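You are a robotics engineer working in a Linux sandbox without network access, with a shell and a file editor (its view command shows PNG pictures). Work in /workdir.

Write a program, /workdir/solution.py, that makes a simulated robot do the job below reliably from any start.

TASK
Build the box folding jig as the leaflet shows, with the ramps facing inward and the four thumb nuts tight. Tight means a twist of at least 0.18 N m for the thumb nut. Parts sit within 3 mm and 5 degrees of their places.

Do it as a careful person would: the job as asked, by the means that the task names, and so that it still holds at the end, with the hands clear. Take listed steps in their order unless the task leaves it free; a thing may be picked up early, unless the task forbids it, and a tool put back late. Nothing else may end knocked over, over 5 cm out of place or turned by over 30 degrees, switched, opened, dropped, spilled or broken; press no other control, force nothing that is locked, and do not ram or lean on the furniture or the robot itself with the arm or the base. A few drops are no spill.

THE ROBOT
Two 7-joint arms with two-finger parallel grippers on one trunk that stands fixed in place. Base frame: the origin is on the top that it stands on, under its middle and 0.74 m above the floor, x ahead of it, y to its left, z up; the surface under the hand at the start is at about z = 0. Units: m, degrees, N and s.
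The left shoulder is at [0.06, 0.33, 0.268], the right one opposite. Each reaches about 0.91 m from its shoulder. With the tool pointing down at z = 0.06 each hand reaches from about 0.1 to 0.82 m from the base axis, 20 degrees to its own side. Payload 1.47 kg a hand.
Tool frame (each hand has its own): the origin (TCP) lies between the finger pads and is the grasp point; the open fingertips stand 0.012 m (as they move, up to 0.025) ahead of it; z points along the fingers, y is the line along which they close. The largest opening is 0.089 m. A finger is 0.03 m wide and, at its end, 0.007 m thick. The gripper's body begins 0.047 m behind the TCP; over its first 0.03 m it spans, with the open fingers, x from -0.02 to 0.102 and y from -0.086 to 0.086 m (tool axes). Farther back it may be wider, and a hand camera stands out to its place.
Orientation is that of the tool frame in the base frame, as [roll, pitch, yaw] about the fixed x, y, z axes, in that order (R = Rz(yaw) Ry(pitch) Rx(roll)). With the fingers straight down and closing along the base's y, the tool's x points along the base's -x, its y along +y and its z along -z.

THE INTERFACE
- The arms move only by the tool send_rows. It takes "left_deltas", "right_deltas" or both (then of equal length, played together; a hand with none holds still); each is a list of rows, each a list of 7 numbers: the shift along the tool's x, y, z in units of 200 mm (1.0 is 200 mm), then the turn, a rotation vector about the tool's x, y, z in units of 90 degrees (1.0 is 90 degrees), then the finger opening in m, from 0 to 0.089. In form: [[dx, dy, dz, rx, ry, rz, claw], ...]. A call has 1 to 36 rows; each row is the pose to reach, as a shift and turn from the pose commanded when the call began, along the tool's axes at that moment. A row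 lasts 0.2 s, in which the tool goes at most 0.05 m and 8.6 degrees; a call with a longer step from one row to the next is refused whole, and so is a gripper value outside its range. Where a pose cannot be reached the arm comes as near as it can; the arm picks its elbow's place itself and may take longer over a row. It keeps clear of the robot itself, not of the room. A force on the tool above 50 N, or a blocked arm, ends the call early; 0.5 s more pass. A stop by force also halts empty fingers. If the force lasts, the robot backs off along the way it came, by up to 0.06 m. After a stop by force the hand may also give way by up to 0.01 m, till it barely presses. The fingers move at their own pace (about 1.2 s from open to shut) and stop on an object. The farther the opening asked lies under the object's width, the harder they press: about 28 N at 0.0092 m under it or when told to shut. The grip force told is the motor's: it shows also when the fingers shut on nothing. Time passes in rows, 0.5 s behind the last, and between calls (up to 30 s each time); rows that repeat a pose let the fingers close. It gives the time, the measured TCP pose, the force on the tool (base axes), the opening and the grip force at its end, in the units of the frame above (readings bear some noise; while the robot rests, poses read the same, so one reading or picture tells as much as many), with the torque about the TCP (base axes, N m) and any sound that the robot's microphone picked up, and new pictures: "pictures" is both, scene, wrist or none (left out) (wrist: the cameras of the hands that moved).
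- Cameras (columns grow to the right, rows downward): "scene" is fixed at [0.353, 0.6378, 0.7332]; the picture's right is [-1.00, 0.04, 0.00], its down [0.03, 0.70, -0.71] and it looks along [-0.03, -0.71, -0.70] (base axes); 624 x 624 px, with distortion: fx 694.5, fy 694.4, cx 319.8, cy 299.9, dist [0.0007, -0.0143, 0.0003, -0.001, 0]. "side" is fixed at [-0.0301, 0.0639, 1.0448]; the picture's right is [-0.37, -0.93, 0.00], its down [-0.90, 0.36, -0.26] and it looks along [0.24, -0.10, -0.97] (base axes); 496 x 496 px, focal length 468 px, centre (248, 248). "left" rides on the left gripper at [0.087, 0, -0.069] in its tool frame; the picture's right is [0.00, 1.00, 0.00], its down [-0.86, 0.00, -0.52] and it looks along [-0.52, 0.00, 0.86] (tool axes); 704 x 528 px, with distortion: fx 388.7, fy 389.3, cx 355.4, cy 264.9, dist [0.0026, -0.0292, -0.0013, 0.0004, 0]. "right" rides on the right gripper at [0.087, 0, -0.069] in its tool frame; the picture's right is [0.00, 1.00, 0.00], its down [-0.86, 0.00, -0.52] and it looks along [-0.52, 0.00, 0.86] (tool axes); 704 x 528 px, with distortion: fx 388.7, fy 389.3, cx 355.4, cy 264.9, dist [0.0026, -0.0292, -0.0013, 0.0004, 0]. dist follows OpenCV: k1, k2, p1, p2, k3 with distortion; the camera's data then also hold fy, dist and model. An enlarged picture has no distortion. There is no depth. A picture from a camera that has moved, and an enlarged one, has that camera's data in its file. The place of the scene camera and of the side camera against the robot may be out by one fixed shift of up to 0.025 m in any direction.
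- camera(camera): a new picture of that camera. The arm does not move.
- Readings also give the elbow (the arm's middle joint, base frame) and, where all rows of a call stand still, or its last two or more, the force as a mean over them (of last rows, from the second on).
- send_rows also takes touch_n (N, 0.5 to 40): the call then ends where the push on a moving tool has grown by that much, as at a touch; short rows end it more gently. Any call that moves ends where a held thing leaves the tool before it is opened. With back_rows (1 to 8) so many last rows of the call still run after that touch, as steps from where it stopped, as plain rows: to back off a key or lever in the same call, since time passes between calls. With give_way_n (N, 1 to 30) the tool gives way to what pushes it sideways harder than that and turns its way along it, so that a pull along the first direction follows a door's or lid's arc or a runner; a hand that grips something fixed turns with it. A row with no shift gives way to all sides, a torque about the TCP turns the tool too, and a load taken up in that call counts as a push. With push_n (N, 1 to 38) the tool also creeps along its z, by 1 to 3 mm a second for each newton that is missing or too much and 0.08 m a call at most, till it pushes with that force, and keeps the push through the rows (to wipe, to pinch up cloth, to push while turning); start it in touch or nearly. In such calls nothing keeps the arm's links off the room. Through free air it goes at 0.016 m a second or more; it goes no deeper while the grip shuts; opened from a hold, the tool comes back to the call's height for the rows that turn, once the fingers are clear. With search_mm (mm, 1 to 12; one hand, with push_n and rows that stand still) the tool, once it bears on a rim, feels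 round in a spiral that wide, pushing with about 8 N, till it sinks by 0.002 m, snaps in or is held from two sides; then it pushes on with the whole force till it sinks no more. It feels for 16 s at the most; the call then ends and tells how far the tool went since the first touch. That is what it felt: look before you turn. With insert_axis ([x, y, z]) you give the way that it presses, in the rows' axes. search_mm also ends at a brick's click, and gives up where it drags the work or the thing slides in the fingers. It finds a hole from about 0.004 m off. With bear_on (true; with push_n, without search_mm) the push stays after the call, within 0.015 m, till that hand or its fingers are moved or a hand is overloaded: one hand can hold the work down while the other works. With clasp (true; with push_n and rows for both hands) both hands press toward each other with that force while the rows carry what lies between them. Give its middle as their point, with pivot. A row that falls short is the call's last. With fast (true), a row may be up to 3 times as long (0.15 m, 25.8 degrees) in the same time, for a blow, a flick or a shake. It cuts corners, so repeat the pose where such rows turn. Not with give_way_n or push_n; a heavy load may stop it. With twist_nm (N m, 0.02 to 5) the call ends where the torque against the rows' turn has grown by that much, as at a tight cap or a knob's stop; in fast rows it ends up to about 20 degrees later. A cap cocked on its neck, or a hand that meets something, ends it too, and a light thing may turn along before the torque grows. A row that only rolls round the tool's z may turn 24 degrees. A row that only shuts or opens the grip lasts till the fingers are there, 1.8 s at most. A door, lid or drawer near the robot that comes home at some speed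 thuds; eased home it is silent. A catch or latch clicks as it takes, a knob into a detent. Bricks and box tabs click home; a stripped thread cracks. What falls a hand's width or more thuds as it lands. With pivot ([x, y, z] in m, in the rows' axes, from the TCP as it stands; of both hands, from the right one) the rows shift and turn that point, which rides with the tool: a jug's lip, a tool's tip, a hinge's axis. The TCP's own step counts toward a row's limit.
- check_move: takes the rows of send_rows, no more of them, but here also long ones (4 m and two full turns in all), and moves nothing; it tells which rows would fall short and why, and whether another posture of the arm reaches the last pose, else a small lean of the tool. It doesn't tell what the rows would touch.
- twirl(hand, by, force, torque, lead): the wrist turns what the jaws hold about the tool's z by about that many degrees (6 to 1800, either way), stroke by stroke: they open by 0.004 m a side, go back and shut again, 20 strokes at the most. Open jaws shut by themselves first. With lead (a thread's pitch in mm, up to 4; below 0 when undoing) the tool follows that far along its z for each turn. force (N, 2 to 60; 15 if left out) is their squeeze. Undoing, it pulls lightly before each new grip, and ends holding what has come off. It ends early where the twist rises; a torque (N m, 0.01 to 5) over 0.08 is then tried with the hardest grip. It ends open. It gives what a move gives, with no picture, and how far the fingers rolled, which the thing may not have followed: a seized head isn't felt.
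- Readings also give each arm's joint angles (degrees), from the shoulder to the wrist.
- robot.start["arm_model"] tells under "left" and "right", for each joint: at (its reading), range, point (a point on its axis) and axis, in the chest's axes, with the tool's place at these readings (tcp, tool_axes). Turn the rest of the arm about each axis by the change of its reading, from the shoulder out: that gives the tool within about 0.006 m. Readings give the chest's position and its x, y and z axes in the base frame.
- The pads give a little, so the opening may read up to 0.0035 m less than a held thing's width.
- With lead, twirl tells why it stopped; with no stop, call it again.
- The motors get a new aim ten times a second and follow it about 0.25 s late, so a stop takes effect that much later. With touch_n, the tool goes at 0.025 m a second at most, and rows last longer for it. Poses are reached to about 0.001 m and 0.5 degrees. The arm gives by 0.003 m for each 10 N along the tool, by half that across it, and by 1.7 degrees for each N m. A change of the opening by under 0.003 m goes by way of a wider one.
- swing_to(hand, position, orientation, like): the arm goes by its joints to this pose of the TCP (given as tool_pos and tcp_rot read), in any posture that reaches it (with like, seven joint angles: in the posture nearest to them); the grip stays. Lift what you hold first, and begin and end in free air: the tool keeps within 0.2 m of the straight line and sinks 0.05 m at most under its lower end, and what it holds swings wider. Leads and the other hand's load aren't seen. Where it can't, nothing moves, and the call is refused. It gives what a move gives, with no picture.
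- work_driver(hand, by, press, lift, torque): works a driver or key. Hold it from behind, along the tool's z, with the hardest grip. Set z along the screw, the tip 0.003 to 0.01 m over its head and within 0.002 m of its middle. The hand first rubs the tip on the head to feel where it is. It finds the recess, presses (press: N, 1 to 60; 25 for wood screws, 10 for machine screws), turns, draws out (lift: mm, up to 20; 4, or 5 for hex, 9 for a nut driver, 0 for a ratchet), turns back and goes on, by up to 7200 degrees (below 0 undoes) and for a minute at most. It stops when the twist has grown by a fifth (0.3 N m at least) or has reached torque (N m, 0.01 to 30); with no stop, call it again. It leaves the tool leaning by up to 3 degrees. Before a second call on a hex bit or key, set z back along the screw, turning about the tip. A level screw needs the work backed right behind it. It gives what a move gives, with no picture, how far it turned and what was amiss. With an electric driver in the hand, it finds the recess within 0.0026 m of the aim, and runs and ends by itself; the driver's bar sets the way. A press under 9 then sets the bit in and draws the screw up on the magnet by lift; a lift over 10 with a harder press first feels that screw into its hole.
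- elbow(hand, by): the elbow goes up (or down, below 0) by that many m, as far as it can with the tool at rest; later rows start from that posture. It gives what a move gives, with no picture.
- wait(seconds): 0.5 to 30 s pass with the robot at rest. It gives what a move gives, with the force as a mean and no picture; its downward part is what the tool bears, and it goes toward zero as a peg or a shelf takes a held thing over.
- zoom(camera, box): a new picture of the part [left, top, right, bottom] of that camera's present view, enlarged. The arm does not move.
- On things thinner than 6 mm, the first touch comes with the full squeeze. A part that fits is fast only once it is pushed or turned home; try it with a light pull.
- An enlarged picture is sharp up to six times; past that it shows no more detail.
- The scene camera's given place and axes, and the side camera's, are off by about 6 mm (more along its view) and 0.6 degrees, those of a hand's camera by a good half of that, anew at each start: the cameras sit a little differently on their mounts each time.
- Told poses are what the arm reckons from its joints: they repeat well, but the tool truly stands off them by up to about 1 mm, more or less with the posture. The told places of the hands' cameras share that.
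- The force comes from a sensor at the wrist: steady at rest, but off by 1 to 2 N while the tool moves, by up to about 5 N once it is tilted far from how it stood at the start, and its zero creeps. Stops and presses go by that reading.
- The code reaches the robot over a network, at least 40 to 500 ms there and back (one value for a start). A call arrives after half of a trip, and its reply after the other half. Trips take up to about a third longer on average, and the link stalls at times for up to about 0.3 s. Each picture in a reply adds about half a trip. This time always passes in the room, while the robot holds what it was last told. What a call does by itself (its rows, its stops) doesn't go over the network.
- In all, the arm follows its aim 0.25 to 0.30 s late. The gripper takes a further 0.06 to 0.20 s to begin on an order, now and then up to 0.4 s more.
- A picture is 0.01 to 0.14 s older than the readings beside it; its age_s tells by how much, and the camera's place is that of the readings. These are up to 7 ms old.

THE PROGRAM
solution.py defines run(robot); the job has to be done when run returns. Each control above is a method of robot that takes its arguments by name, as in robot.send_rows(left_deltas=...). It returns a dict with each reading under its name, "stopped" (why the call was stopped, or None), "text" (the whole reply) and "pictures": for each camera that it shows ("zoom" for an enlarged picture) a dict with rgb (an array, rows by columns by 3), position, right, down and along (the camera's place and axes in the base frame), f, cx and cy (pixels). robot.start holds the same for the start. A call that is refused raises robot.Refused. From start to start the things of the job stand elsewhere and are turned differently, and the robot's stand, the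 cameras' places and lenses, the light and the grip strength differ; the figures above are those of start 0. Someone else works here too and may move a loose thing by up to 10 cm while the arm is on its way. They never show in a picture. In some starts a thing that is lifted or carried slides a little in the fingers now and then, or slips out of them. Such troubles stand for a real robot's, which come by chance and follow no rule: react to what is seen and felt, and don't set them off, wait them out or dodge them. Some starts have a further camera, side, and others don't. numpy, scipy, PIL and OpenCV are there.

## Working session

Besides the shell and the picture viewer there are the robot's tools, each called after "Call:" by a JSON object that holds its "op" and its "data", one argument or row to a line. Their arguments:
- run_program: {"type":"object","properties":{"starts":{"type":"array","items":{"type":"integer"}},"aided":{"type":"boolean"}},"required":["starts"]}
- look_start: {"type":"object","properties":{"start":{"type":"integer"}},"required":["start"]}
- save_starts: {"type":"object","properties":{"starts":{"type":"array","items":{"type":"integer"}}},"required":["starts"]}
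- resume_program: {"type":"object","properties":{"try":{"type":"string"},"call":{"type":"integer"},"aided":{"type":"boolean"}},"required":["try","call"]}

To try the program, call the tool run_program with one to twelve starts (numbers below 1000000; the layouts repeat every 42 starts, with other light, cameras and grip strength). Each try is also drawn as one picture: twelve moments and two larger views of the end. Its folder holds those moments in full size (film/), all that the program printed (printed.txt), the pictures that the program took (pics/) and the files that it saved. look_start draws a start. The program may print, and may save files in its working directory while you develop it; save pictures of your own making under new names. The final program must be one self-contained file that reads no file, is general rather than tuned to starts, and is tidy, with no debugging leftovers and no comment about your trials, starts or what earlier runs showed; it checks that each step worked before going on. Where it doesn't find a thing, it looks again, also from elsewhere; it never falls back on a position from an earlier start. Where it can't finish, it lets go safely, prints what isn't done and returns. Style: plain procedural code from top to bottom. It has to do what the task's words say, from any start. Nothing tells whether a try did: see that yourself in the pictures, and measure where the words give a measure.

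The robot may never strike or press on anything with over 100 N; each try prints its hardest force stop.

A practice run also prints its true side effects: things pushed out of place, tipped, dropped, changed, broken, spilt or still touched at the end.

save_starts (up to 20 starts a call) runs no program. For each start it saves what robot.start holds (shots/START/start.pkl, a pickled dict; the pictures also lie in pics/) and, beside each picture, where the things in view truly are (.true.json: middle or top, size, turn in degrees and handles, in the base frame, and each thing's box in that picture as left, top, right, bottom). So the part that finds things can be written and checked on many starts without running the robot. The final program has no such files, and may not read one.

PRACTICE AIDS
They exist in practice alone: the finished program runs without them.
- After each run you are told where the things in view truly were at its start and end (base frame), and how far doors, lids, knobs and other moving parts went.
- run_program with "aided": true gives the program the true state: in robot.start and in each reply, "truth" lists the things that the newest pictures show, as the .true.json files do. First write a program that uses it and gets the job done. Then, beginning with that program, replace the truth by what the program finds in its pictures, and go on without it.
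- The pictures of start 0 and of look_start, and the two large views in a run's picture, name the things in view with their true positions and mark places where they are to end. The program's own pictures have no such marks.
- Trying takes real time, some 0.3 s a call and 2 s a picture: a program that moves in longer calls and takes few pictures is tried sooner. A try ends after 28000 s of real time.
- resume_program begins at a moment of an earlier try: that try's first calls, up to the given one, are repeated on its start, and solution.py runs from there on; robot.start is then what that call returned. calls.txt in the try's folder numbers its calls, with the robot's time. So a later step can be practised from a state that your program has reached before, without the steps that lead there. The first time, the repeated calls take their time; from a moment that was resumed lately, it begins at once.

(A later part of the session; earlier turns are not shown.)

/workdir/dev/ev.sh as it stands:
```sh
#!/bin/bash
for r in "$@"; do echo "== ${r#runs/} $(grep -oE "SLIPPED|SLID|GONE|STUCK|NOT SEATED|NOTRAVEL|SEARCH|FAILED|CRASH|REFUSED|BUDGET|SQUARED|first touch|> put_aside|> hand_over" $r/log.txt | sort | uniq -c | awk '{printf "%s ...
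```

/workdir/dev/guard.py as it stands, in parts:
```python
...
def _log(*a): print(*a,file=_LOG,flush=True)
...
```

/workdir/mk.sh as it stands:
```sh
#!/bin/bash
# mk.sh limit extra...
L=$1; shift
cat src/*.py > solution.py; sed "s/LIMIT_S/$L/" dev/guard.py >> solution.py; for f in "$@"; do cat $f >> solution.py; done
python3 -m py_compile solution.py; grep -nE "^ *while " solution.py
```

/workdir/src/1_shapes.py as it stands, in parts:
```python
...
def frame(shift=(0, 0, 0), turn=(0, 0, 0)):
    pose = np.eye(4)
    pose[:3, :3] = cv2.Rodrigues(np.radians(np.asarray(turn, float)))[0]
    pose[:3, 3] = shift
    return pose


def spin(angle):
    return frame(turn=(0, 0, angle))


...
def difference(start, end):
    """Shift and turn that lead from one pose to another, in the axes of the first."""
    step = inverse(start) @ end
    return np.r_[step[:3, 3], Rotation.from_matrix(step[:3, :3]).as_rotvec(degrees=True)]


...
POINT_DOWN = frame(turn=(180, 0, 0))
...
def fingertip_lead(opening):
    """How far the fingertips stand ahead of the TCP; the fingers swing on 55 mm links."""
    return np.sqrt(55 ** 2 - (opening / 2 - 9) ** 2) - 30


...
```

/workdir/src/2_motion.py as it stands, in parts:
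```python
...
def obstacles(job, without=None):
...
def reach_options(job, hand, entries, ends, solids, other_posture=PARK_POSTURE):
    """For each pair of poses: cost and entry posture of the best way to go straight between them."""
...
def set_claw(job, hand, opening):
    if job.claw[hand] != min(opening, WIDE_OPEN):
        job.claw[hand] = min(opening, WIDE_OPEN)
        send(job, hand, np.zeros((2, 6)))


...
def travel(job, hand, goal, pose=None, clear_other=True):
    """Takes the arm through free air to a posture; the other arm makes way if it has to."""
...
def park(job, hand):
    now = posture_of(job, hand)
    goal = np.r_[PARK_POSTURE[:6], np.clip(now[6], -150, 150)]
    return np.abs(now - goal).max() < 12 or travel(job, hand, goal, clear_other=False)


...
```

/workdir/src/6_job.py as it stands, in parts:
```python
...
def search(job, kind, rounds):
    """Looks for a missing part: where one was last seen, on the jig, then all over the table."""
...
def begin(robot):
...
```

```bash
cd /workdir; dev/ev.sh runs/022_*; tail -32 runs/022_start28/log.txt | cut -c1-230
```

```text
== 022_start0 >hand_over:1 >put_aside:3 SLID:2  END 1651
== 022_start10 >put_aside:1 NOTRAVEL:15 REFUSED:9 firsttouch:1  END 1854
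== 022_start13 >hand_over:1 >put_aside:3 NOTRAVEL:1 REFUSED:1 SEARCH:1 SLID:2 SLIPPED:1 firsttouch:1  END 2196
== 022_start14 >hand_over:1 >put_aside:2 SLID:1 firsttouch:1  END 1731
== 022_start16 >hand_over:1 >put_aside:3  END 1662
== 022_start17 >hand_over:1 >put_aside:3 FAILED:15 NOTRAVEL:2 REFUSED:3 SEARCH:3 SLID:5 SLIPPED:3  END 3479
== 022_start19 >put_aside:3 FAILED:4 GONE:1 NOTRAVEL:3 REFUSED:3 SEARCH:1 SLID:1 firsttouch:2  END 1896
== 022_start23 >put_aside:1 SLID:1 firsttouch:3  END 2139
== 022_start28 >hand_over:1 >put_aside:3 NOTRAVEL:3 SLID:1  END 406
== 022_start29 >hand_over:2 >put_aside:2 NOTRAVEL:2 REFUSED:1  END 1644
== 022_start30 REFUSED:3 firsttouch:1  END 1638
== 022_start39 >hand_over:1 >put_aside:2 NOTSEATED:1  END 1800
#68 swing l t=168.0 [343.4, 135.8, 239.8] [179.8, -23.0, -44.8] F [0.1, 0.7, -0.4] Tz -0.04 w 36.4 q [34, -43, -2, 159, 6, 42, -16] off 0  [330]
#69 send_ l t=170.1 [343.2, 135.6, 239.4] [179.9, -22.9, -45.0] F [0.1, 1.0, -0.4] Tz -0.06 w 88.7   [330]
#70 camera left [1.0/331]
#71 swing l t=173.6 [301.9, 85.1, 230.3] [179.8, -5.9, -135.0] F [0.2, 0.0, -0.4] Tz 0.0 w 88.7 q [45, -24, -3, 140, 5, 65, -95] off 0  [334]
#72 camera left [1.1/335]
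  < fit base s0.70 [-0.   0.4 -0.3  0. ]
  < locate lo seat q0.74 [ 0.3  0.2  0.8  0.2 -0.1 -0.1]
  < locate lo seat q0.77 [-0.7 -0.6  1.1  0.3  0.2  0.1]
> pick_up sh[127.5 236.2  22. ] y87 t0 left cost 14.2 grip 3.0
#73 send_ l t=178.4 [302.0, 85.2, 230.3] [179.8, -5.9, -134.9] F [0.3, 0.0, -0.6] Tz 0.0 w 38.4   [343]
#74 swing l t=181.0 [127.1, 231.8, 111.5] [180.0, 30.0, -93.1] F [-1.7, -0.4, 0.6] Tz -0.13 w 38.4 q [69, -40, 5, 171, -7, 78, -17] off 1  [344]
#75 camera left [0.9/345]
  < locate sh loose q0.83 [ 0.6 -0.7  0.5  0.1 -0.2 -0.4]
  < look_again sh[128.1 236.1  22. ] y87 t0
#76 send_ l t=185.6 [128.7, 230.9, 111.4] [179.9, 30.0, -93.1] F [-1.9, -0.2, 0.6] Tz -0.14 w 38.4   [357]
#77 send_ l t=189.4 [128.0, 231.4, 41.9] [179.9, 30.0, -93.2] F [-1.9, -0.1, 0.8] Tz -0.14 w 38.4   [359]
#78 send_ l t=191.1 [128.0, 231.4, 42.0] [179.8, 29.9, -93.2] F [-1.9, -0.1, 0.6] Tz -0.15 w 29.9   [360]
#79 send_ l t=193.2 [128.3, 230.4, 112.3] [-179.8, 29.7, -93.2] F [1.1, -1.5, -1.5] Tz -0.28 w 29.9   [361]
#80 camera left [1.0/362]
  < hold q0.77 [0.9 0.1 0.3] 26.6 SLID
> put_aside sh[128.4 234.4  91.6] y86 t27 in l
> hand_over sh[128.4 234.4  91.6] y86 t27 in l
> put_aside sh[128.4 234.4  91.6] y86 t27 in l
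> put_aside sh[128.4 234.4  91.6] y86 t27 in l
#81 swing l t=203.8 [280.7, 279.3, 230.6] [-179.6, 14.7, -35.2] F [-0.5, -0.2, -1.0] Tz -0.03 w 29.9 q [14, -38, 3, 148, -3, 84, -18] off 0  [391]
#82 swing l t=205.9 [285.1, 519.0, 369.6] [180.0, 0.2, 21.8] F [-0.7, 0.0, -0.9] Tz -0.01 w 29.9 q [-38, -35, -1, 125, -1, 90, -17] off 1  [393]
#83 send_ l t=218.4 [285.9, 518.5, 88.6] [179.8, 0.1, 21.8] F [-0.1, 0.3, -0.4] Tz 0.0 w 29.9  !["stopped in row 30 (left hand): the force on the tool changed by as much as was asked; the commanded pose now lies on the row's line,
#84 send_ l t=219.9 [285.4, 518.0, 88.6] [179.8, 0.1, 21.8] F [-0.2, 0.3, -0.4] Tz 0.0 w 37.2   [404]
#85 send_ l t=221.8 [285.1, 518.4, 158.7] [179.9, 0.0, 21.8] F [-0.6, 0.3, -0.3] Tz 0.0 w 37.6   [405]
#86 swing l t=223.1 [286.3, 518.6, 219.8] [179.9, -0.1, 21.8] F [-0.5, 0.4, -0.3] Tz 0.0 w 37.6 q [-36, -35, -3, 150, -2, 66, -16] off 0  [405]
#87 swing l t=224.7 [286.1, 518.5, 369.6] [179.9, -0.3, 23.2] F [-0.5, 0.2, -0.5] Tz -0.01 w 37.6 q [-38, -35, -1, 125, 0, 90, -16] off 1  [406]
END 406
```

```bash
cd /workdir && cat dev/cm.py | head -30; ls dev; for s in 19 30 13 29; do echo == $s; grep -E -B1 "REFUSED|FAILED|GONE" runs/022_start$s/log.txt | grep -v "^--" | cut -c1-210; done
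```

```text
import sys; sys.path.insert(0,'/workdir/dev')
from vlib import *
ims=[]; kind=sys.argv[1]
for a in sys.argv[2:]:
    fo,n=a.split(':'); d=load(f'runs/{fo}/v{int(n):04d}.pkl'); job=job_of(d); v=view_of(job,d)
    im=draw(job,v,[(p.kind,S.pose_of(job,p)) for p in job.parts if p.kind==kind]+([('base',job.base)] if kind=='base' else []))
    m=S.colour_map(job,v,kind); ims+=[im,np.dstack([(127+127*m).astype(np.uint8)]*3)]
    print(np.median(job.casts[v.hand],0))
    for p in job.parts:
        if p.kind==kind:
            k=S.grown(S.paint(job,v,S.placed(S.SHAPES[kind].solids,S.pose_of(job,p))),-3)>0
            if k.any(): print(np.percentile(v.tones[k]-np.median(job.casts[v.hand],0),[10,30,50,70,90],axis=0).T)
mont(ims,2,'/tmp/o.png')
balls.py
bbench.py
btrack.py
bview.py
cm.py
collect.py
colours.py
ctrack.py
drop.py
ed.py
ev.sh
fake.py
feas.py
flip.py
guard.py
hbias.py
held.py
heldall.py
heldpert.py
label.py
lag.py
lib0.py
lookd.py
mast.py
measure.py
notwirl.py
null.py
nutb.py
nutc.py
nutcrop.py
nuts.py
ortho.py
plot2.py
probe.py
refus.py
refus2.py
rprobe.py
sh.sh
shelf.py
stats2.py
up.py
vlib.py
== 19
  < locate sh loose q0.55 [ -2.3 -19.4   1.2  -0.8  -1.1 -96.6]
  < look_again GONE
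  < pick_up FAILED
#266 swing l t=562.7 [372.9, -180.1, 291.5] [179.9, -6.1, -44.9] F [-0.6, 0.4, 0.2] Tz 0.02 w 45.5 q [57, 19, 2, 83, -2, 72, 15] off 0  [813]
#267 REFUSED swing_to [ 166.4 -289.3  101.2] [ 42.  57.  47.  73. -10.  70.  79.] it found no way there; nothing moved
  < travel NOTRAVEL left [ 42.  57.  47.  73. -10.  70.  79.]
  < pick_up FAILED
#366 swing r t=1278.3 [295.5, -51.0, 176.8] [-179.9, 0.2, 39.8] F [0.2, 0.0, -0.6] Tz 0.03 w 45.2 q [29, -18, 20, 143, 8, 54, 4] off 0  [1604]
#367 REFUSED swing_to [ 166.4 -289.3  101.2] [ 12. -37.  -1. 171.   5.  76.   8.] it found no way there; nothing moved
  < travel NOTRAVEL right [ 12. -37.  -1. 171.   5.  76.   8.]
  < pick_up FAILED
> pick_up nu[ 161.7 -289.3    7. ] y0 t0 right cost 16.4 grip 3.0
#368 REFUSED swing_to [ 166.4 -289.3  101.2] [ 28. -39. -20. 171.  -5.  76.  18.] it found no way there; nothing moved
  < travel NOTRAVEL right [ 28. -39. -20. 171.  -5.  76.  18.]
  < pick_up FAILED
== 30
#183 swing r t=336.6 [526.6, -567.8, 212.5] [-153.8, -39.0, -58.8] F [-2.1, 0.2, 2.5] Tz 0.1 w 48.4 q [-3, -3, -15, 137, 85, -3, -55] off 1  [567]
#184 REFUSED swing_to [ 430.8 -484.   170.9] [ 21.  -9. -24. 142. 126. -25. -83.] it found no way there; nothing moved
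#222 swing r t=420.0 [501.5, -348.1, 279.5] [-151.2, -34.9, -44.8] F [-2.2, 0.3, 0.6] Tz -0.02 w 30.0 q [67, -28, -46, 134, 118, -37, -85] off 1  [675]
#223 REFUSED swing_to [ 603.7 -184.5  402.2] [ 56. -17. -31. 128.  78.  -1. -56.] it found no way there; nothing moved
#325 swing r t=1108.0 [352.2, -577.2, 208.0] [-131.1, 21.1, -124.8] F [-2.9, 0.4, 1.2] Tz 0.06 w 29.6 q [16, -51, -47, 160, 98, -20, -10] off 0  [1365]
#326 REFUSED swing_to [ 459.4 -452.   311.1] [ 12. -47. -31. 159.  66.  11.  -6.] it found no way there; nothing moved
== 13
#261 swing r t=543.3 [413.0, -516.1, 212.8] [-136.3, -24.6, -79.1] F [0.1, 0.5, -0.5] Tz -0.04 w 48.5 q [-1, -33, -18, 163, 79, -4, -32] off 0  [806]
#262 REFUSED swing_to [ 363.7 -447.5  163.2] [ 26. -32. -26. 160. 119. -28. -64.] it found no way there; nothing moved
== 29
#131 swing l t=254.8 [359.4, 484.4, 169.4] [165.0, -35.3, 48.7] F [-0.6, 0.0, -1.4] Tz -0.04 w 44.0 q [15, -32, -22, 161, 115, -24, -88] off 1  [500]
#132 REFUSED swing_to [466.7 280.9 290.7] [ 22. -39.  -3. 163.  73.  -4. -80.] it found no way there; nothing moved
```

```bash
cd /workdir && grep -nE "REFUSED|NOTRAV|^> " runs/022_start10/log.txt | sed -n 14,75p | cut -c1-150; echo; grep -nE "REFUSED|FAILED|SLI|^> " runs/022_start17/log.txt | cut -c1-110 | sed -n 10,100p
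```

```text
223:> pick_up cl[267.  -86.1  14. ] y102 t0 left cost 1.7 grip 0.0
238:> fit_in_place cl[268.4 -85.2  84.2] y103 t0 in l
256:> pick_up cl[458.6  83.4   6. ] y46 t0 right cost 4.2 grip 0.0
271:> fit_in_place cl[458.3  82.2  76.2] y46 t1 in r
290:> pick_up cl[ 106.9 -197.1    6. ] y-107 t0 right cost 32.3 grip 6.0
302:> put_aside cl[ 107.2 -198.7   76.8] y-106 t0 in r
309:> pick_up cl[320.7 -79.6  13.9] y-138 t0 left cost 12.4 grip 0.0
324:> fit_in_place cl[321.6 -78.   83.9] y-139 t0 in l
327:#210 REFUSED swing_to [393.  -65.6 238.6] [ 71.  -8. -12. 139.  82.  -3. -93.] it found no way there; nothing moved
330:#213 REFUSED swing_to [353.6  95.3 186.8] [ 79. -19. -19. 149. 123. -27. -77.] it found no way there; nothing moved
351:> inspect ['clamp']
370:> pick_up nu[ 262.6 -259.9    7. ] y0 t0 left cost 1.7 grip 0.0
382:> fit_in_place nu[ 262.8 -260.2   77.7] y30 t1 in l
400:> tighten nu[351.9  53.6  70.4] y118 t0 seat3
418:> pick_up nu[ 596.  -159.7    7. ] y0 t0 right cost 1.8 grip 0.0
431:> fit_in_place nu[ 595.7 -159.8   78.1] y-75 t1 in r
453:> tighten nu[358.7 212.6  70.7] y13 t0 seat0
471:> pick_up nu[ 354.6 -308.9    7. ] y-0 t0 right cost 1.0 grip 0.0
484:> fit_in_place nu[ 353.9 -309.5   77.3] y-180 t1 in r
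502:> tighten nu[149.8  59.   70.8] y-123 t0 seat2
520:> pick_up nu[414.6 -23.3   7.6] y0 t13 left cost 9.8 grip 3.0
535:> fit_in_place nu[416.1 -23.5  78.4] y90 t12 in l
553:> tighten nu[156.9 221.8  70.9] y133 t0 seat1
624:> inspect ['nut']
625:  < travel NOTRAVEL left [ -40.  -35.    0.  125.    0.   90. -134.]
627:#422 REFUSED swing_to [250.3 133.  239.2] [ 67.  -8.   3. 131. -16.  37.  36.] it found no way there; nothing moved
628:  < travel NOTRAVEL right [ 67.  -8.   3. 131. -16.  37.  36.]
629:  < travel NOTRAVEL left [ -40.  -35.    0.  125.    0.   90. -134.]
630:#423 REFUSED swing_to [254.4 131.3 239.2] [ 68.  -8.  -3. 131.  16.  37. -37.] it found no way there; nothing moved
631:  < travel NOTRAVEL right [ 68.  -8.  -3. 131.  16.  37. -37.]
632:  < travel NOTRAVEL left [ -40.  -35.    0.  125.    0.   90. -134.]
636:  < travel NOTRAVEL left [ -40.  -35.    0.  125.    0.   90. -134.]
637:#427 REFUSED swing_to [255.6 201.5 230.4] [ 71.  14.  -2. 100.   3.  60. -21.] it found no way there; nothing moved
638:  < travel NOTRAVEL right [ 71.  14.  -2. 100.   3.  60. -21.]
639:  < travel NOTRAVEL left [ -40.  -35.    0.  125.    0.   90. -134.]
647:> inspect ['long fence', 'short fence', 'clamp', 'nut']
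648:  < travel NOTRAVEL left [ -40.  -35.    0.  125.    0.   90. -134.]
649:#430 REFUSED swing_to [248.3 136.  239.2] [ 70.   2.   7. 116. -27.  59.  90.] it found no way there; nothing moved
650:  < travel NOTRAVEL right [ 70.   2.   7. 116. -27.  59.  90.]
651:  < travel NOTRAVEL left [ -40.  -35.    0.  125.    0.   90. -134.]
654:  < travel NOTRAVEL left [ -40.  -35.    0.  125.    0.   90. -134.]
655:#433 REFUSED swing_to [207.8  91.3 230.4] [  73.   -0.   -4.  116.    3.   70. -156.] it found no way there; nothing moved
656:  < travel NOTRAVEL right [  73.   -0.   -4.  116.    3.   70. -156.]
657:  < travel NOTRAVEL left [ -40.  -35.    0.  125.    0.   90. -134.]
658:#434 REFUSED swing_to [300.5 180.7 230.4] [ 63.  14.   3. 101.  -3.  60.  23.] it found no way there; nothing moved
659:  < travel NOTRAVEL right [ 63.  14.   3. 101.  -3.  60.  23.]

160:> fit_in_place sh[166.3  47.5  98.8] y8 t8 in l
165:  < hold SLIPPED
166:> search SEARCH ('short fence', 3)
176:> pick_up sh[193.5  13.3  23. ] y-14 t90 right cost 32.1 grip 1.9
188:> put_aside sh[192.7  14.3  92.9] y-13 t90 in r
189:> hand_over sh[192.7  14.3  92.9] y-13 t90 in r
205:> put_aside sh[280.3  60.9 259.5] y-65 t47 in l
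213:> pick_up sh[359.9  40.   29.9] y-135 t0 left cost 1.3 grip 0.0
225:> fit_in_place sh[360.6  39.7 100.2] y-135 t0 in l
230:  < hold SLIPPED
231:> search SEARCH ('short fence', 3)
241:> pick_up sh[394.6 -38.7  30. ] y-148 t0 right cost 1.9 grip 0.0
254:  < hold SLIPPED
255:> search SEARCH ('short fence', 3)
265:> pick_up sh[395.6 -40.4  30. ] y-147 t0 left cost 1.5 grip 0.0
277:> fit_in_place sh[395.2 -40.6  99.7] y-147 t0 in l
296:> inspect ['short fence']
307:> pick_up cl[ 103.4 -605.7    6. ] y-176 t0 right cost 1.5 grip 0.0
320:> fit_in_place cl[ 104.  -604.7   76.4] y-176 t0 in r
338:> pick_up cl[ 222.3 -464.9   14. ] y-13 t0 right cost 9.8 grip 0.0
351:> fit_in_place cl[ 223.2 -464.9   84.1] y-13 t0 in r
354:#232 REFUSED swing_to [ 541.5 -361.7  247.1] [-45. -21.  34. 148. -70.  -1. 115.] it found no way there; n
376:> pick_up cl[ 459.  -575.4   13.9] y-9 t14 right cost 6.2 grip 2.0
399:> fit_in_place cl[ 471.1 -567.2   81.5] y-8 t16 in r
418:> pick_up cl[  84.9 -491.9    6. ] y-124 t0 right cost 33.5 grip 6.0
431:> put_aside cl[  85.1 -492.8   76.2] y-124 t0 in r
441:> pick_up cl[359.7  -1.1  14.8] y45 t0 right cost 9.5 grip 0.0
453:> fit_in_place cl[359.6  -1.8  84. ] y46 t0 in r
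456:#298 REFUSED swing_to [ 516.6 -128.4  235. ] [  50.  -11.  -16.  143.   80.   -4. -115.] it found no way t
459:#301 REFUSED swing_to [ 432.6 -298.5  184.7] [  51.  -20.  -25.  150.  120.  -28. -106.] it found no way t
465:  < hold q0.50 [ 8.2 -0.  -3.5] 5.7 SLID
469:  < hold q0.75 [-3.3 -0.8  3.8] 6.9 SLID
470:> fit_in_place cl[ 237.2 -308.5  120.1] y-173 t0 in r
488:> inspect ['clamp']
505:> pick_up nu[ 545.8 -477.4    7. ] y-0 t0 right cost 3.2 grip 0.0
518:> fit_in_place nu[ 547.1 -477.    77.8] y105 t1 in r
537:> tighten nu[ 380.3 -321.2   71. ] y165 t0 seat2
555:> pick_up nu[ 380.7 -597.2    7. ] y-0 t0 right cost 0.5 grip 0.0
567:> fit_in_place nu[ 381.9 -597.6   77.9] y-75 t1 in r
571:  < hold q0.86 [1.4 1.8 2.6] 0.2 SLID
586:> tighten nu[ 380.2 -118.9   71.1] y30 t0 seat3
604:> pick_up nu[ 248.1 -401.    15. ] y-0 t0 left cost 9.0 grip 1.5
638:> fit_in_place nu[ 248.5 -399.8   85.8] y165 t0 in r
657:> tighten nu[ 217.9 -118.8   71.2] y-135 t0 seat0
675:> pick_up nu[ 192.8 -378.5   12.2] y-0 t39 right cost 47.8 grip 4.5
690:  < pick_up FAILED
691:> pick_up nu[ 192.7 -378.6   12.2] y-0 t39 right cost 50.8 grip 4.5
702:  < pick_up FAILED
703:> pick_up nu[ 192.7 -379.3   13.5] y-0 t39 right cost 48.4 grip 4.5
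714:  < pick_up FAILED
715:> pick_up nu[ 192.7 -379.4   13.4] y-0 t39 right cost 48.8 grip 4.5
732:  < pick_up FAILED
733:> pick_up nu[ 192.5 -378.7   12.4] y0 t39 right cost 52.0 grip 4.5
758:  < pick_up FAILED
759:> pick_up nu[ 192.7 -378.8   12.4] y-0 t39 right cost 53.8 grip 4.5
776:  < pick_up FAILED
777:> pick_up nu[ 192.6 -378.5   12.3] y0 t39 right cost 52.1 grip 4.5
788:  < pick_up FAILED
789:> pick_up nu[ 192.6 -377.7   14.3] y1 t39 right cost 22.4 grip 4.5
809:  < pick_up FAILED
810:> pick_up nu[ 192.7 -378.3   11.9] y-0 t39 right cost 57.2 grip 4.5
821:  < pick_up FAILED
822:> pick_up nu[ 192.6 -379.1   13.1] y-0 t39 right cost 51.8 grip 4.5
839:  < pick_up FAILED
840:> pick_up nu[ 192.5 -378.6   12.3] y0 t39 right cost 58.0 grip 4.5
865:  < pick_up FAILED
866:> pick_up nu[ 192.7 -378.5   12.1] y0 t39 right cost 60.0 grip 4.5
883:  < pick_up FAILED
884:> pick_up nu[ 192.5 -378.8   12.6] y0 t39 right cost 57.8 grip 4.5
895:  < pick_up FAILED
896:> pick_up nu[ 192.6 -378.2   13.3] y1 t39 right cost 21.6 grip 4.5
916:  < pick_up FAILED
917:> pick_up nu[ 192.7 -378.7   12.2] y-0 t39 right cost 62.8 grip 4.5
928:  < pick_up FAILED
929:> pick_up nu[ 192.7 -379.8   14.2] y-0 t40 right cost 54.9 grip 4.5
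947:> fit_in_place nu[ 193.  -401.    77.3] y-90 t27 in r
952:  < hold q0.81 [ 0.5 -2.7 -1.6] 6.0 SLID
967:> tighten nu[ 218.7 -320.8   71. ] y75 t0 seat1
1041:> inspect ['nut']
1059:> inspect ['long fence', 'short fence', 'clamp', 'nut']
```

```bash
cd /workdir && sed -n 675,702p runs/022_start17/log.txt | cut -c1-200; echo ...; sed -n 929,946p runs/022_start17/log.txt | cut -c1-170; echo; sed -n '553,566p;614,624p' runs/022_start10/log.txt | cut -c1-190; tail -8 runs/022_start10/log.txt | cut -c1-150
```

```text
> pick_up nu[ 192.8 -378.5   12.2] y-0 t39 right cost 47.8 grip 4.5
#441 send_ r t=1404.8 [216.6, -118.9, 156.5] [179.9, 0.5, 38.2] F [0.6, 0.1, 0.0] Tz 0.0 w 44.8   [1732]
#442 swing r t=1406.4 [326.0, -62.5, 239.6] [-144.2, -20.9, 9.5] F [0.5, 0.4, 0.0] Tz -0.02 w 44.8 q [39, -39, -1, 162, 46, 31, -13] off 0  [1733]
#443 swing r t=1408.0 [442.7, -199.3, 263.0] [-124.9, -21.0, -37.1] F [0.5, -0.4, 0.0] Tz 0.01 w 44.8 q [40, -40, -17, 162, 82, 4, -32] off 1  [1733]
#444 swing r t=1409.6 [387.4, -369.5, 165.3] [-141.4, -9.5, -71.4] F [0.4, 0.0, -0.4] Tz -0.02 w 44.8 q [43, -41, -34, 163, 113, -24, -47] off 0  [1734]
#445 swing r t=1411.2 [193.0, -377.4, 104.7] [-179.9, 6.0, -90.6] F [0.5, 0.1, 0.2] Tz 0.0 w 44.8 q [44, -42, -50, 164, 147, -51, -65] off 0  [1735]
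#446 camera right [0.9/1736]
  < locate nu loose q0.85 [ 0.2 -1.8  0.4 -0.7 -0.5 -0. ]
  < look_again nu[ 192.8 -378.7   12.1] y-0 t39
#447 send_ r t=1426.9 [192.4, -377.1, 105.2] [180.0, 6.1, -90.0] F [0.6, -0.1, 0.2] Tz 0.0 w 44.8   [1758]
#448 send_ r t=1430.1 [193.0, -371.4, 49.8] [179.9, 6.1, -90.0] F [0.5, 0.0, 0.0] Tz 0.0 w 44.8  !["right hand out of reach, approached as far as the arm can: row 12 (row 12: the arm would meet the ro
#449 send_ r t=1431.8 [192.4, -378.2, 119.6] [180.0, 6.1, -90.0] F [0.7, 0.2, -0.1] Tz 0.0 w 44.8   [1761]
#450 camera right [0.9/1762]
  < locate nu loose q0.86 [-0.1 -1.1  0.7 -0.2 -0.1 -0. ]
  < look_again nu[ 192.7 -378.6   12.2] y-0 t39
  < pick_up FAILED
> pick_up nu[ 192.7 -378.6   12.2] y-0 t39 right cost 50.8 grip 4.5
#451 send_ r t=1447.2 [192.2, -377.1, 105.0] [180.0, 6.1, -90.0] F [0.6, 0.1, 0.2] Tz 0.01 w 44.8   [1783]
#452 camera right [0.9/1784]
  < locate nu loose q0.84 [-0.  -1.4  0.4 -0.2 -0.1 -0. ]
  < look_again nu[ 192.8 -379.3   13.3] y-0 t39
#453 send_ r t=1465.0 [191.5, -387.3, 104.8] [-179.6, 5.6, -90.0] F [0.4, 0.3, 0.3] Tz 0.0 w 44.8   [1808]
#454 send_ r t=1468.3 [192.1, -381.6, 43.7] [-179.6, 5.5, -90.0] F [0.7, 0.2, 0.4] Tz 0.01 w 44.8  !["right hand out of reach, approached as far as the arm can: row 13 (row 13: the arm would meet the 
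#455 send_ r t=1470.0 [192.1, -388.6, 113.1] [-179.6, 5.5, -90.0] F [0.6, 0.3, 0.1] Tz 0.0 w 44.8   [1812]
#456 camera right [0.9/1813]
  < locate nu loose q0.80 [-0.1 -0.3  0.2 -0.2  0.1 -0. ]
  < look_again nu[ 192.7 -379.3   13.5] y-0 t39
  < pick_up FAILED
...
> pick_up nu[ 192.7 -379.8   14.2] y-0 t40 right cost 54.9 grip 4.5
#593 swing r t=2210.3 [441.1, -454.1, 243.5] [-128.0, -10.4, -82.2] F [0.0, 0.6, 0.3] Tz -0.08 w 44.8 q [34, -43, -39, 154, 108, -19, -51] off 1  [2725]
#594 swing r t=2212.0 [522.6, -356.6, 427.6] [-108.6, -31.7, -54.7] F [-0.4, 0.5, 0.7] Tz -0.15 w 44.8 q [21, -40, -25, 144, 72, 18, -37] off 0  [2726]
#595 swing r t=2213.6 [462.6, -252.5, 424.9] [-142.2, -34.4, -4.4] F [-0.3, 0.7, 0.9] Tz -0.11 w 44.8 q [11, -38, -13, 135, 36, 54, -23] off 0  [2727]
#596 swing r t=2215.2 [353.4, -330.8, 368.6] [-179.9, -0.1, 9.4] F [-0.2, 0.3, 0.4] Tz 0.02 w 44.8 q [1, -35, -1, 125, 0, 90, -9] off 0  [2728]
#597 swing r t=2217.8 [513.0, -508.9, 365.5] [114.6, -9.2, 40.5] F [-0.1, 0.5, 0.8] Tz -0.02 w 44.8 q [-22, -27, 4, 142, -85, 24, 18] off 0  [2730]
#598 swing r t=2219.5 [445.7, -430.2, 208.6] [133.8, 1.0, 72.1] F [-0.4, 0.6, 0.7] Tz -0.04 w 44.8 q [-33, -24, 6, 151, -127, -10, 31] off 0  [2731]
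#599 swing r t=2221.3 [192.1, -387.4, 106.7] [179.9, -5.7, 90.1] F [-0.3, 0.7, 0.8] Tz 0.0 w 44.8 q [-45, -20, 8, 160, -169, -43, 45] off 0  [2732]
#600 camera right [0.9/2733]
  < locate nu loose q0.83 [-0.1  5.8 -2.1 13.9 -0.2  0. ]
  < look_again nu[ 192.6 -378.1    9.8] y0 t26
#601 send_ r t=2247.6 [192.4, -387.4, 106.6] [180.0, -5.6, 90.1] F [0.0, 0.7, 0.7] Tz 0.01 w 36.8   [2768]
#602 send_ r t=2248.9 [191.9, -397.7, 100.2] [179.9, -19.1, 90.1] F [-0.1, 0.7, 1.0] Tz -0.01 w 36.8   [2769]
#603 send_ r t=2252.6 [192.3, -374.8, 34.0] [179.8, -19.6, 90.1] F [-0.1, 0.8, 0.9] Tz -0.01 w 36.8   [2771]
#604 send_ r t=2254.1 [192.4, -374.9, 34.1] [179.8, -19.5, 90.1] F [0.2, 0.8, 1.2] Tz 0.0 w 29.6   [2772]
#605 send_ r t=2255.9 [191.8, -398.4, 100.9] [179.6, -19.4, 90.1] F [0.1, 0.9, 0.3] Tz 0.0 w 29.6   [2774]
#606 camera right [0.9/2775]
  < hold q0.80 [ 1.   1.  -0.4] 1.4

> tighten nu[156.9 221.8  70.9] y133 t0 seat1
#355 send_ l t=1140.3 [156.2, 220.0, 167.5] [179.8, 15.4, -47.6] F [0.7, -0.7, -0.1] Tz -0.01 w 41.6   [1418]
#356 swing l t=1142.0 [164.0, 22.7, 250.0] [142.2, -19.5, -45.5] F [0.7, -1.0, 0.0] Tz -0.11 w 41.6 q [60, -50, -7, 164, 41, 49, -21] off 0  [1419]
#357 swing l t=1143.6 [270.6, -11.5, 304.5] [119.7, -29.8, -8.1] F [0.6, -1.1, -0.2] Tz -0.07 w 41.6 q [73, -46, -16, 162, 80, 13, -42] off 0  [1421]
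#358 swing l t=1145.2 [304.6, 85.5, 212.1] [137.7, -20.5, 14.0] F [0.1, -1.2, 0.5] Tz 0.03 w 41.6 q [84, -41, -22, 160, 120, -21, -63] off 0  [1422]
#359 swing l t=1146.7 [157.1, 221.8, 155.7] [179.7, -0.2, 12.6] F [0.4, -1.3, 0.4] Tz -0.03 w 41.6 q [96, -38, -30, 158, 159, -57, -84] off 0  [1423]
#360 camera left [1.2/1425]
  < fit base s0.70 [-0.2  0.2  0.3  0. ]
  < locate cl seat q0.63 [ 0.5 -0.2 -0.  -0.  -0.   0.2]
#361 send_ l t=1150.6 [156.8, 222.1, 86.5] [-180.0, 0.1, 12.7] F [0.4, -0.8, 0.1] Tz -0.01 w 41.6   [1427]
#362 twirl l t=1157.9 [156.2, 220.2, 86.3] [179.9, 0.1, -62.3] F [0.9, -0.8, 0.1] Tz 0.0 w 44.4  !['fingers rolled: 75.0', 'strokes: 2'] [1437]
#363 send_ l t=1160.9 [156.8, 221.6, 86.2] [-180.0, -0.2, 12.5] F [0.5, -0.8, 0.0] Tz -0.01 w 42.4   [1439]
#364 twirl l t=1168.4 [156.2, 220.6, 86.0] [179.9, -0.2, -62.4] F [0.7, -0.6, 0.0] Tz -0.01 w 44.8  !['fingers rolled: 75.0', 'strokes: 2'] [1449]
#365 send_ l t=1171.4 [156.9, 221.7, 86.5] [179.9, -0.2, 12.6] F [0.8, -0.7, 0.1] Tz -0.02 w 41.6   [1451]
#413 send_ l t=1425.5 [156.5, 221.8, 86.5] [-179.8, 0.1, 12.3] F [0.5, -0.7, -0.2] Tz -0.01 w 42.0   [1768]
#414 twirl l t=1432.8 [155.8, 220.6, 86.4] [179.9, 0.0, -62.5] F [0.6, -0.9, -0.5] Tz 0.0 w 44.4  !['fingers rolled: 75.0', 'strokes: 2'] [1782]
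#415 send_ l t=1435.8 [157.0, 222.2, 86.4] [-179.7, 0.0, 12.4] F [0.7, -0.9, -0.3] Tz -0.01 w 41.6   [1784]
#416 twirl l t=1443.3 [156.0, 220.2, 86.0] [-179.9, 0.0, -62.3] F [0.6, -0.8, -0.4] Tz -0.01 w 45.2  !['fingers rolled: 75.0', 'strokes: 2'] [1796]
#417 send_ l t=1446.3 [156.4, 222.2, 86.5] [-179.8, 0.0, 12.3] F [0.7, -0.8, -0.2] Tz -0.01 w 42.0   [1798]
#418 twirl l t=1461.1 [155.4, 221.5, 86.3] [179.9, 0.1, -60.9] F [0.5, -0.8, -0.4] Tz -0.01 w 44.4  !['fingers rolled: 60.0', 'strokes: 3', 'stopped: the twist at the wrist rose to the torqu
#419 send_ l t=1462.7 [155.3, 221.8, 156.9] [179.8, 0.0, -60.9] F [0.4, -0.9, -0.4] Tz -0.02 w 42.4   [1820]
#420 camera left [0.9/1821]
  < fit base s0.88 [ 0.1  0.3 -0.1  0. ]
  < locate nu seat q0.79 [-0.1 -0.2  1.1  0.5  0.3 -0. ]
> inspect ['nut']
  < locate lo seat q0.69 [-0.9 -0.1  1.  -0.1  0.4 -0.4]
  < locate nu seat q0.83 [-0.1  0.3  1.2 -0.2 -0.2 -0. ]
  < locate nu seat q0.76 [0.2 0.  0.4 0.6 0.6 0. ]
  < locate nu seat q0.68 [ 0.   0.2 -0.1  0.2  0.2  0. ]
  < locate nu seat q0.79 [-0.1 -0.4  1.4  0.6 -0.6  0. ]
#441 swing l t=1494.7 [384.9, 316.2, 299.6] [179.8, -3.0, -3.9] F [0.4, -0.8, -0.6] Tz -0.01 w 88.8 q [2, -33, 0, 136, 0, 74, -2] off 0  [1853]
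#442 swing l t=1496.3 [284.8, 518.9, 369.2] [179.9, 0.1, 38.6] F [0.6, -0.9, -0.2] Tz -0.01 w 88.8 q [-39, -35, -1, 125, 0, 90, -1] off 0  [1854]
END 1854
```

```bash
cd /workdir && grep -nE "^> |locate cl|NOT SEAT|twirl" runs/022_start39/log.txt | tail -48 | cut -c1-190
```

```text
328:> pick_up cl[360.5  79.9  13.9] y-90 t0 left cost 2.1 grip 0.0
332:  < locate cl loose q0.88 [ 0.6 -0.5  0.3 -0.   0.1 -0.3]
340:> fit_in_place cl[360.1  79.4  84. ] y-89 t0 in l
358:  < locate cl seat q0.78 [ 0.3  0.1  1.7  0.1 -0.2 -0.2]
359:> inspect ['clamp']
369:  < locate cl seat q0.73 [ 0.1  0.9  0.2  0.4 -1.2  0.1]
370:  < locate cl seat q0.73 [-0.2  1.2  0.3  1.2 -0.5  0.6]
371:  < locate cl seat q0.72 [ 0.6  0.6 -0.6 -0.2 -1.2  0.3]
372:  < locate cl seat q0.78 [ 1.3  0.  -0.7  0.5  0.6 -0.1]
373:> pick_up nu[ 194.3 -184.8    7. ] y0 t0 left cost 2.1 grip 0.0
388:> fit_in_place nu[ 193.7 -184.8   77.9] y-180 t0 in l
407:> tighten nu[267.9 -69.8  70.6] y-150 t0 seat0
412:  < locate cl seat q0.57 [ 1.  -0.4  0.3 -0.  -0.  -0.2]
414:#260 twirl l t=563.0 [267.3, -68.4, 82.5] [179.5, -0.1, -60.5] F [-0.6, 0.4, 0.0] Tz -0.04 w 43.9  !['fingers rolled: 720.0', 'strokes: 6'] [861]
416:#262 twirl l t=607.0 [267.4, -68.6, 83.3] [179.8, 0.3, 119.8] F [0.0, 0.2, 0.1] Tz -0.03 w 43.9  !['fingers rolled: 720.0', 'strokes: 5'] [899]
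418:#264 twirl l t=659.5 [267.0, -68.6, 84.2] [179.3, 0.1, 119.6] F [-0.4, 0.0, 0.6] Tz -0.04 w 44.3  !['fingers rolled: 720.0', 'strokes: 5'] [949]
420:#266 twirl l t=682.2 [267.8, -70.2, 85.6] [179.8, -0.1, -74.9] F [-0.2, 0.0, 0.2] Tz -0.04 w 44.3  !['fingers rolled: 10.0', 'strokes: 2', 'stopped: the twist at the wrist rose to the to
425:> pick_up nu[ 396.9 -456.8   15. ] y0 t0 right cost 0.7 grip 0.0
437:> fit_in_place nu[ 397.8 -457.5   86.4] y0 t1 in r
455:> tighten nu[ 428.9 -271.7   70.7] y15 t0 seat2
460:  < locate cl seat q0.62 [-0.5  0.4  0.1 -0.  -0.   0.1]
462:#290 twirl r t=793.7 [429.2, -270.8, 83.1] [-179.9, 0.8, 14.2] F [-0.5, 0.4, -0.2] Tz -0.01 w 44.6  !['fingers rolled: 720.0', 'strokes: 6'] [1098]
464:#292 twirl r t=846.1 [429.9, -270.8, 82.1] [-179.6, 0.6, 14.8] F [-1.0, 0.4, -0.2] Tz -0.01 w 44.6  !['fingers rolled: 720.0', 'strokes: 6'] [1144]
466:#294 twirl r t=899.7 [429.1, -271.0, 83.5] [180.0, 0.3, 14.8] F [-0.4, 0.6, -0.2] Tz 0.0 w 45.4  !['fingers rolled: 720.0', 'strokes: 6'] [1208]
468:#296 twirl r t=914.7 [429.1, -271.5, 85.8] [179.9, -0.5, 46.0] F [-0.6, 0.3, -0.1] Tz -0.01 w 45.4  !['fingers rolled: 27.0', 'strokes: 2', 'stopped: the twist at the wrist rose to the t
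473:> pick_up nu[ 232.7 -501.4   15. ] y-0 t0 right cost 1.8 grip 0.0
487:> fit_in_place nu[ 232.9 -501.8   85.3] y-45 t0 in r
506:> tighten nu[429.6 -69.4  71.5] y30 t0 seat3
511:  < locate cl seat q0.56 [-0.   0.2  0.2 -0.   0.   0.3]
513:#323 twirl r t=1038.5 [429.8, -68.6, 84.0] [-179.8, 0.8, 29.8] F [-0.9, 0.6, 0.1] Tz -0.02 w 44.3  !['fingers rolled: 720.0', 'strokes: 6'] [1359]
515:#325 twirl r t=1091.7 [429.9, -68.4, 84.6] [179.2, -0.3, 29.4] F [-0.6, 0.6, 0.3] Tz -0.01 w 44.3  !['fingers rolled: 720.0', 'strokes: 6'] [1416]
517:#327 twirl r t=1145.0 [429.6, -68.5, 84.5] [179.6, 0.0, 30.0] F [-0.8, 0.5, 0.0] Tz -0.02 w 44.3  !['fingers rolled: 720.0', 'strokes: 6'] [1488]
519:#329 twirl r t=1159.3 [430.5, -68.5, 86.4] [-180.0, 0.1, 19.1] F [-0.7, 0.7, -0.2] Tz -0.01 w 44.3  !['fingers rolled: 10.0', 'strokes: 2', 'stopped: the twist at the wrist rose to the t
524:> pick_up nu[ 152.6 -329.7    7. ] y-0 t0 right cost 17.4 grip 3.0
537:> fit_in_place nu[ 188.6 -329.6   67.8] y180 t0 in r
555:> tighten nu[ 266.9 -270.5   71. ] y-150 t0 seat1
560:  < locate cl seat q0.60 [-0.3  0.4  0.1 -0.  -0.  -0.1]
562:#354 twirl r t=1281.9 [267.0, -270.2, 82.9] [-179.8, 0.2, 14.0] F [-0.7, 0.9, 0.1] Tz -0.02 w 44.3  !['fingers rolled: 720.0', 'strokes: 6'] [1652]
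564:#356 twirl r t=1334.7 [267.2, -269.9, 82.5] [179.7, 0.3, 14.7] F [-0.5, 0.9, 0.2] Tz -0.02 w 44.3  !['fingers rolled: 720.0', 'strokes: 6'] [1702]
566:#358 twirl r t=1387.2 [266.7, -270.0, 81.9] [-179.9, 0.2, 14.6] F [-0.6, 0.7, 0.2] Tz -0.01 w 45.4  !['fingers rolled: 720.0', 'strokes: 6'] [1763]
568:#360 twirl r t=1401.0 [267.1, -269.9, 85.7] [179.9, 0.0, -11.1] F [0.0, 0.8, 0.2] Tz -0.02 w 44.3  !['fingers rolled: 20.0', 'strokes: 2', 'stopped: the twist at the wrist rose to the to
573:> inspect ['nut']
584:> inspect ['long fence', 'short fence', 'clamp', 'nut']
595:  < locate cl seat q0.27 [-1.4  1.5 -5.5  0.2 -0.5 -1.2]
596:  < check_seat NOT SEATED
597:  < locate cl seat q0.64 [-0.6  0.9  1.6  0.4 -1.2  0.5]
598:  < locate cl seat q0.56 [-0.1 -0.1  0.9  0.6 -0.1  0.4]
599:  < locate cl seat q0.64 [ 0.3 -0.8  1.4 -0.3 -0.5 -0.2]
```

```bash
cd /workdir
cat dev/probe.py | head -40; cat dev/refus2.py; grep -h "out of reach" runs/022_*/log.txt | cut -c100-330 | sort | uniq -c | sort -rn | head -3
```

```text
def run(robot):
    job=begin(robot); job.corner=[680,610,0]; out=[]
    def probe(hand,poses,w):
        T=job.aim[hand]; rows=[[*(difference(T,P)/[200,200,200,90,90,90]).tolist(),w/1000] for P in poses]
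        try: r=robot.check_move(**{hand+'_deltas':rows})['text']
        except robot.Refused as e: r='REF'+str(e)
        out.append(dict(hand=hand,poses=poses,w=w,text=r,q={h:posture_of(job,h) for h in HANDS},arms=job.arms)); _pickle.dump(out,open('probe.pkl','wb'))
    park(job,'right')
    def go(hand,P):
        c,q=reach_options(job,hand,[P],[P],obstacles(job)); return c[0]<100 and travel(job,hand,q[0],P)
    for w in (45,89):
      set_claw(job,'left',w)
      for lean,yaw in ((30,0),(45,0),(-45,180),(30,60)):
        R=spin(yaw)@POINT_DOWN@frame(turn=(0,-lean,0))
        if go('left',frame((260,-330,130))@R):
            for z in (30,100): probe('left',[frame((x,-330,z))@R for x in range(230,100,-5)],w)
    park(job,'left')
    for w in (45,89):
      set_claw(job,'right',w)
      for lean,yaw in ((0,0),(0,90),(0,180),(15,0),(30,0),(45,0)):
        R=spin(yaw)@POINT_DOWN@frame(turn=(0,-lean,0))
        if go('right',frame((215,-330,110))@R):
            for z in (30,100): probe('right',[frame((x,-330,z))@R for x in range(215,100,-5)],w)
import sys,re; sys.path.insert(0,'/workdir/dev')
from vlib import *
R=[];Q=[]
for fo in sys.argv[1:]:
    arms=job_of(load(sorted(glob.glob(fo+'/v*.pkl'))[0])).arms; held=None; last={}; cam=None
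    for l in open(fo+'/log.txt'):
        if ' camera ' in l: cam=l.split()[2]
        if '< hold q' in l: held=cam
        if re.search('> pick_up|> tighten|SLIPPED|> inspect',l): held=None
        m=re.match(r'#\d+ swing (.) .* q (\[.*?\])',l)
        if ' send_ ' in l: last.pop(l.split()[2],None)
        q=None
        if m: h=m.group(1); q=np.array(eval(m.group(2)),float); ok=1
        elif 'REFUSED' in l and held: h=held[0]; q=np.array(re.findall(r'\[(.*?)\]',l)[1].split(),float); ok=0
        if q is not None:
            if held and held[0]==h and h in last:
                T=S.arm_at(arms[held],np.linspace(last[h],q,21))[0]; g=T[:,2,:3]; ang=lambda a,b:np.degrees(np.arccos(np.clip(a@b,-1,1)))
                p=T[:,:3,3]; bow=np.linalg.norm(p-np.linspace(p[0],p[-1],21),axis=1).max()
                R.append((ok,ang(g,g[0]).max(),ang(g[-1],g[0]),ang(g[0],[0,0,-1]),ang(g[-1],[0,0,-1]),S.apart(T[0],T[-1])[1],S.apart(T[0],T[-1])[0],np.abs(q-last[h]).max(),last[h][5],q[5],bow))
            if ok: last[h]=q
R=np.array(R); np.set_printoptions(precision=0)
print('ok maxg endg tilt0 tilt1 rot dist dq j6a j6b bow')
B=np.unique((R[R[:,0]==0]/1).round(),axis=0); print(B[np.linspace(0,len(B)-1,22).astype(int)])
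A=R[(R[:,0]==1)]; print(len(A)); print(A[np.argsort(-A[:,1])[:6]]); A=A[(np.minimum(A[:,8],A[:,9])<28)&(np.maximum(A[:,8],A[:,9])>-10)]; print(A[np.argsort(-A[:,7])[:20]])
      1 ["right hand out of reach, approached as far as the arm can: row 14 (row 14: the arm would meet the robot's body; short by 0.008 m and 0.0 degrees)"] [2499]
      1 ["right hand out of reach, approached as far as the arm can: row 14 (row 14: the arm would meet the robot's body; short by 0.008 m and 0.0 degrees)"] [2104]
      1 ["right hand out of reach, approached as far as the arm can: row 14 (row 14: the arm would meet the robot's body; short by 0.007 m and 0.0 degrees)"] [1868]
```

```bash
cd /workdir && cat > dev/probe2.py <<'E'
def _run(robot):
    import re
    job=begin(robot); job.corner=[680,610,0]
    park(job,'right'); set_claw(job,'left',0)
    P=frame((300,-100,250))@POINT_DOWN
    c,q=reach_options(job,'left',[P],[P],obstacles(job)); travel(job,'left',q[0],P)
    lead=fingertip_lead(0)
    for bearing,lean in ((90,90),(60,90),(35,90),(10,90),(90,60),(45,60),(0,60),(-30,60)):
        res=[]
        for z in (5,20,35,50,70,90,120,150,180,210,240,270,300):
            R=spin(bearing)@POINT_DOWN@frame(turn=(0,-lean,0))@spin(90)
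            rs=np.r_[200,150,np.arange(108,41,-2)]
            poses=[frame((60+r*np.cos(np.radians(bearing)),-330+r*np.sin(np.radians(bearing)),z))@R@frame((0,0,-lead)) for r in rs]
            rows=[[*(difference(job.aim['left'],Q)/[200,200,200,90,90,90]).tolist(),0.0] for Q in poses]
            try: t=robot.check_move(left_deltas=rows)['text']
            except robot.Refused as e: t='REF'+str(e)
            _log(bearing,lean,z,t[:300])
E
./mk.sh 900 dev/probe2.py
```

```text
(no output)
```

Call:
{"op": "run_program", "data": {
  "starts": [2],
  "aided": true
}}

```text
start 2: the program ran to its end; ended at 34 s after 107 calls; force stops 0; side effects: none; picture: runs/023_start2/film.png
truly, at the start (base frame, m): jig base middle [0.348, -0.27, 0.036], turned -90.0 degrees; long fence middle [0.47, -0.015, 0.034], turned -90.0 degrees; short fence middle [0.143, -0.023, 0.022], turned 112.0 degrees; long fence middle [0.37, 0.056, 0.034], turned -85.0 degrees; short fence middle [0.269, 0.045, 0.03], turned 96.0 degrees; corner clamp middle [0.451, -0.567, 0.014], turned 141.0 degrees; corner clamp middle [0.403, -0.463, 0.014], turned -56.0 degrees; corner clamp middle [0.127, -0.541, 0.006], turned -57.0 degrees; corner clamp middle [0.161, -0.18, 0.006], turned 134.0 degrees; thumb nut middle [0.622, -0.551, 0.007], turned -158.0 degrees; thumb nut middle [0.557, -0.521, 0.007], turned 140.0 degrees; thumb nut middle [0.344, -0.716, 0.007], turned 72.0 degrees; thumb nut middle [0.265, -0.685, 0.007], turned -29.0 degrees; fence board middle [0.368, -0.015, 0.004], turned -90.0 degrees; jig leaflet middle [0.615, -0.257, 0.133], turned -91.0 degrees; clamp board middle [0.368, -0.525, 0.004], turned -90.0 degrees
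truly, at the end (base frame, m): jig base middle [0.348, -0.27, 0.036], turned -90.0 degrees; long fence middle [0.47, -0.015, 0.034], turned -90.0 degrees; short fence middle [0.143, -0.023, 0.022], turned 112.0 degrees; long fence middle [0.37, 0.056, 0.034], turned -85.0 degrees; short fence middle [0.269, 0.045, 0.03], turned 96.0 degrees; corner clamp middle [0.451, -0.567, 0.014], turned 141.0 degrees; corner clamp middle [0.403, -0.463, 0.014], turned -56.0 degrees; corner clamp middle [0.127, -0.541, 0.006], turned -57.0 degrees; corner clamp middle [0.161, -0.18, 0.006], turned 134.0 degrees; thumb nut middle [0.622, -0.551, 0.007], turned -158.0 degrees; thumb nut middle [0.557, -0.521, 0.007], turned 140.0 degrees; thumb nut middle [0.344, -0.716, 0.007], turned 72.0 degrees; thumb nut middle [0.265, -0.685, 0.007], turned -29.0 degrees; fence board middle [0.368, -0.015, 0.004], turned -90.0 degrees; clamp board middle [0.368, -0.525, 0.004], turned -90.0 degrees; jig leaflet middle [0.615, -0.257, 0.133], turned -91.0 degrees
```

```bash
cd /workdir && grep -v "^#" runs/023_start2/log.txt | sed -n '1,2p;20p' | cut -c1-300; python3 - <<'E'
import re,numpy as np
rs=np.r_[200,150,np.arange(108,41,-2)]; D={}
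for l in open('/workdir/runs/023_start2/log.txt'):
    m=re.match(r'(-?\d+) (\d+) (\d+) (.*)',l)
    if m:
        k=re.search(r'rows? (\d+)',m.group(4))
        D.setdefault((m.group(1),m.group(2)),[]).append('%s:%s%s'%(m.group(3),rs[int(k.group(1))-1] if k else '-','' if 'body' in m.group(4) or 'other arm' in m.group(4) else '?'))
for k,v in D.items(): print(k,' '.join(v))
E
```

```text
90 90 5 left hand would fall short: row 1, 2, 3, 4, 5, 6, 7, 8, 9, 10, 11, 12, 13, 14, 15, 16, 17, 18, 19, 20, 21, 22, 23, 24, 25, 26, 27, 28, 29, 30, 31, 32, 33, 34, 35, 36 (row 1: the arm would meet the robot's body; short by 0.056 m and 14.0 degrees; no clear posture reaches the last pose from he
90 90 20 left hand would fall short: row 1, 2, 3, 4, 5, 6, 7, 8, 9, 10, 11, 12, 13, 14, 15, 16, 17, 18, 19, 20, 21, 22, 23, 24, 25, 26, 27, 28, 29, 30, 31, 32, 33, 34, 35, 36 (row 1: the arm would meet the robot's body; short by 0.043 m and 11.0 degrees; no clear posture reaches the last pose from h
60 90 120 left hand would fall short: row 26, 27, 28, 29, 30, 31, 32, 33, 34, 35, 36 (row 26: the arm would meet the robot's body; short by 0.003 m and 0.0 degrees; no clear posture reaches the last pose from here)
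('90', '90') 5:200 20:200 35:200 50:200 70:200 90:200 120:200 150:200? 180:150? 210:108? 240:200? 270:108 300:108
('60', '90') 5:-? 20:62 35:72 50:72 70:72 90:72 120:62 150:62 180:58 210:104 240:108 270:108 300:108
('35', '90') 5:-? 20:68 35:78 50:78 70:78 90:78 120:66 150:66 180:56 210:102 240:108 270:108 300:108
('10', '90') 5:200? 20:200? 35:200? 50:200? 70:200? 90:200? 120:200? 150:200? 180:200? 210:200? 240:200? 270:200? 300:200?
('90', '60') 5:200 20:200 35:200? 50:200? 70:200? 90:200? 120:64 150:64 180:66 210:88 240:108 270:108 300:108
('45', '60') 5:54 20:74 35:78 50:78 70:78 90:74 120:66 150:90 180:106 210:108 240:108 270:108 300:108
('0', '60') 5:200? 20:200? 35:200? 50:200? 70:200? 90:200? 120:200? 150:200? 180:200? 210:200? 240:200? 270:200? 300:200?
('-30', '60') 5:200? 20:200? 35:200? 50:200? 70:200? 90:200? 120:200? 150:200? 180:200? 210:200? 240:200? 270:200? 300:200?
```

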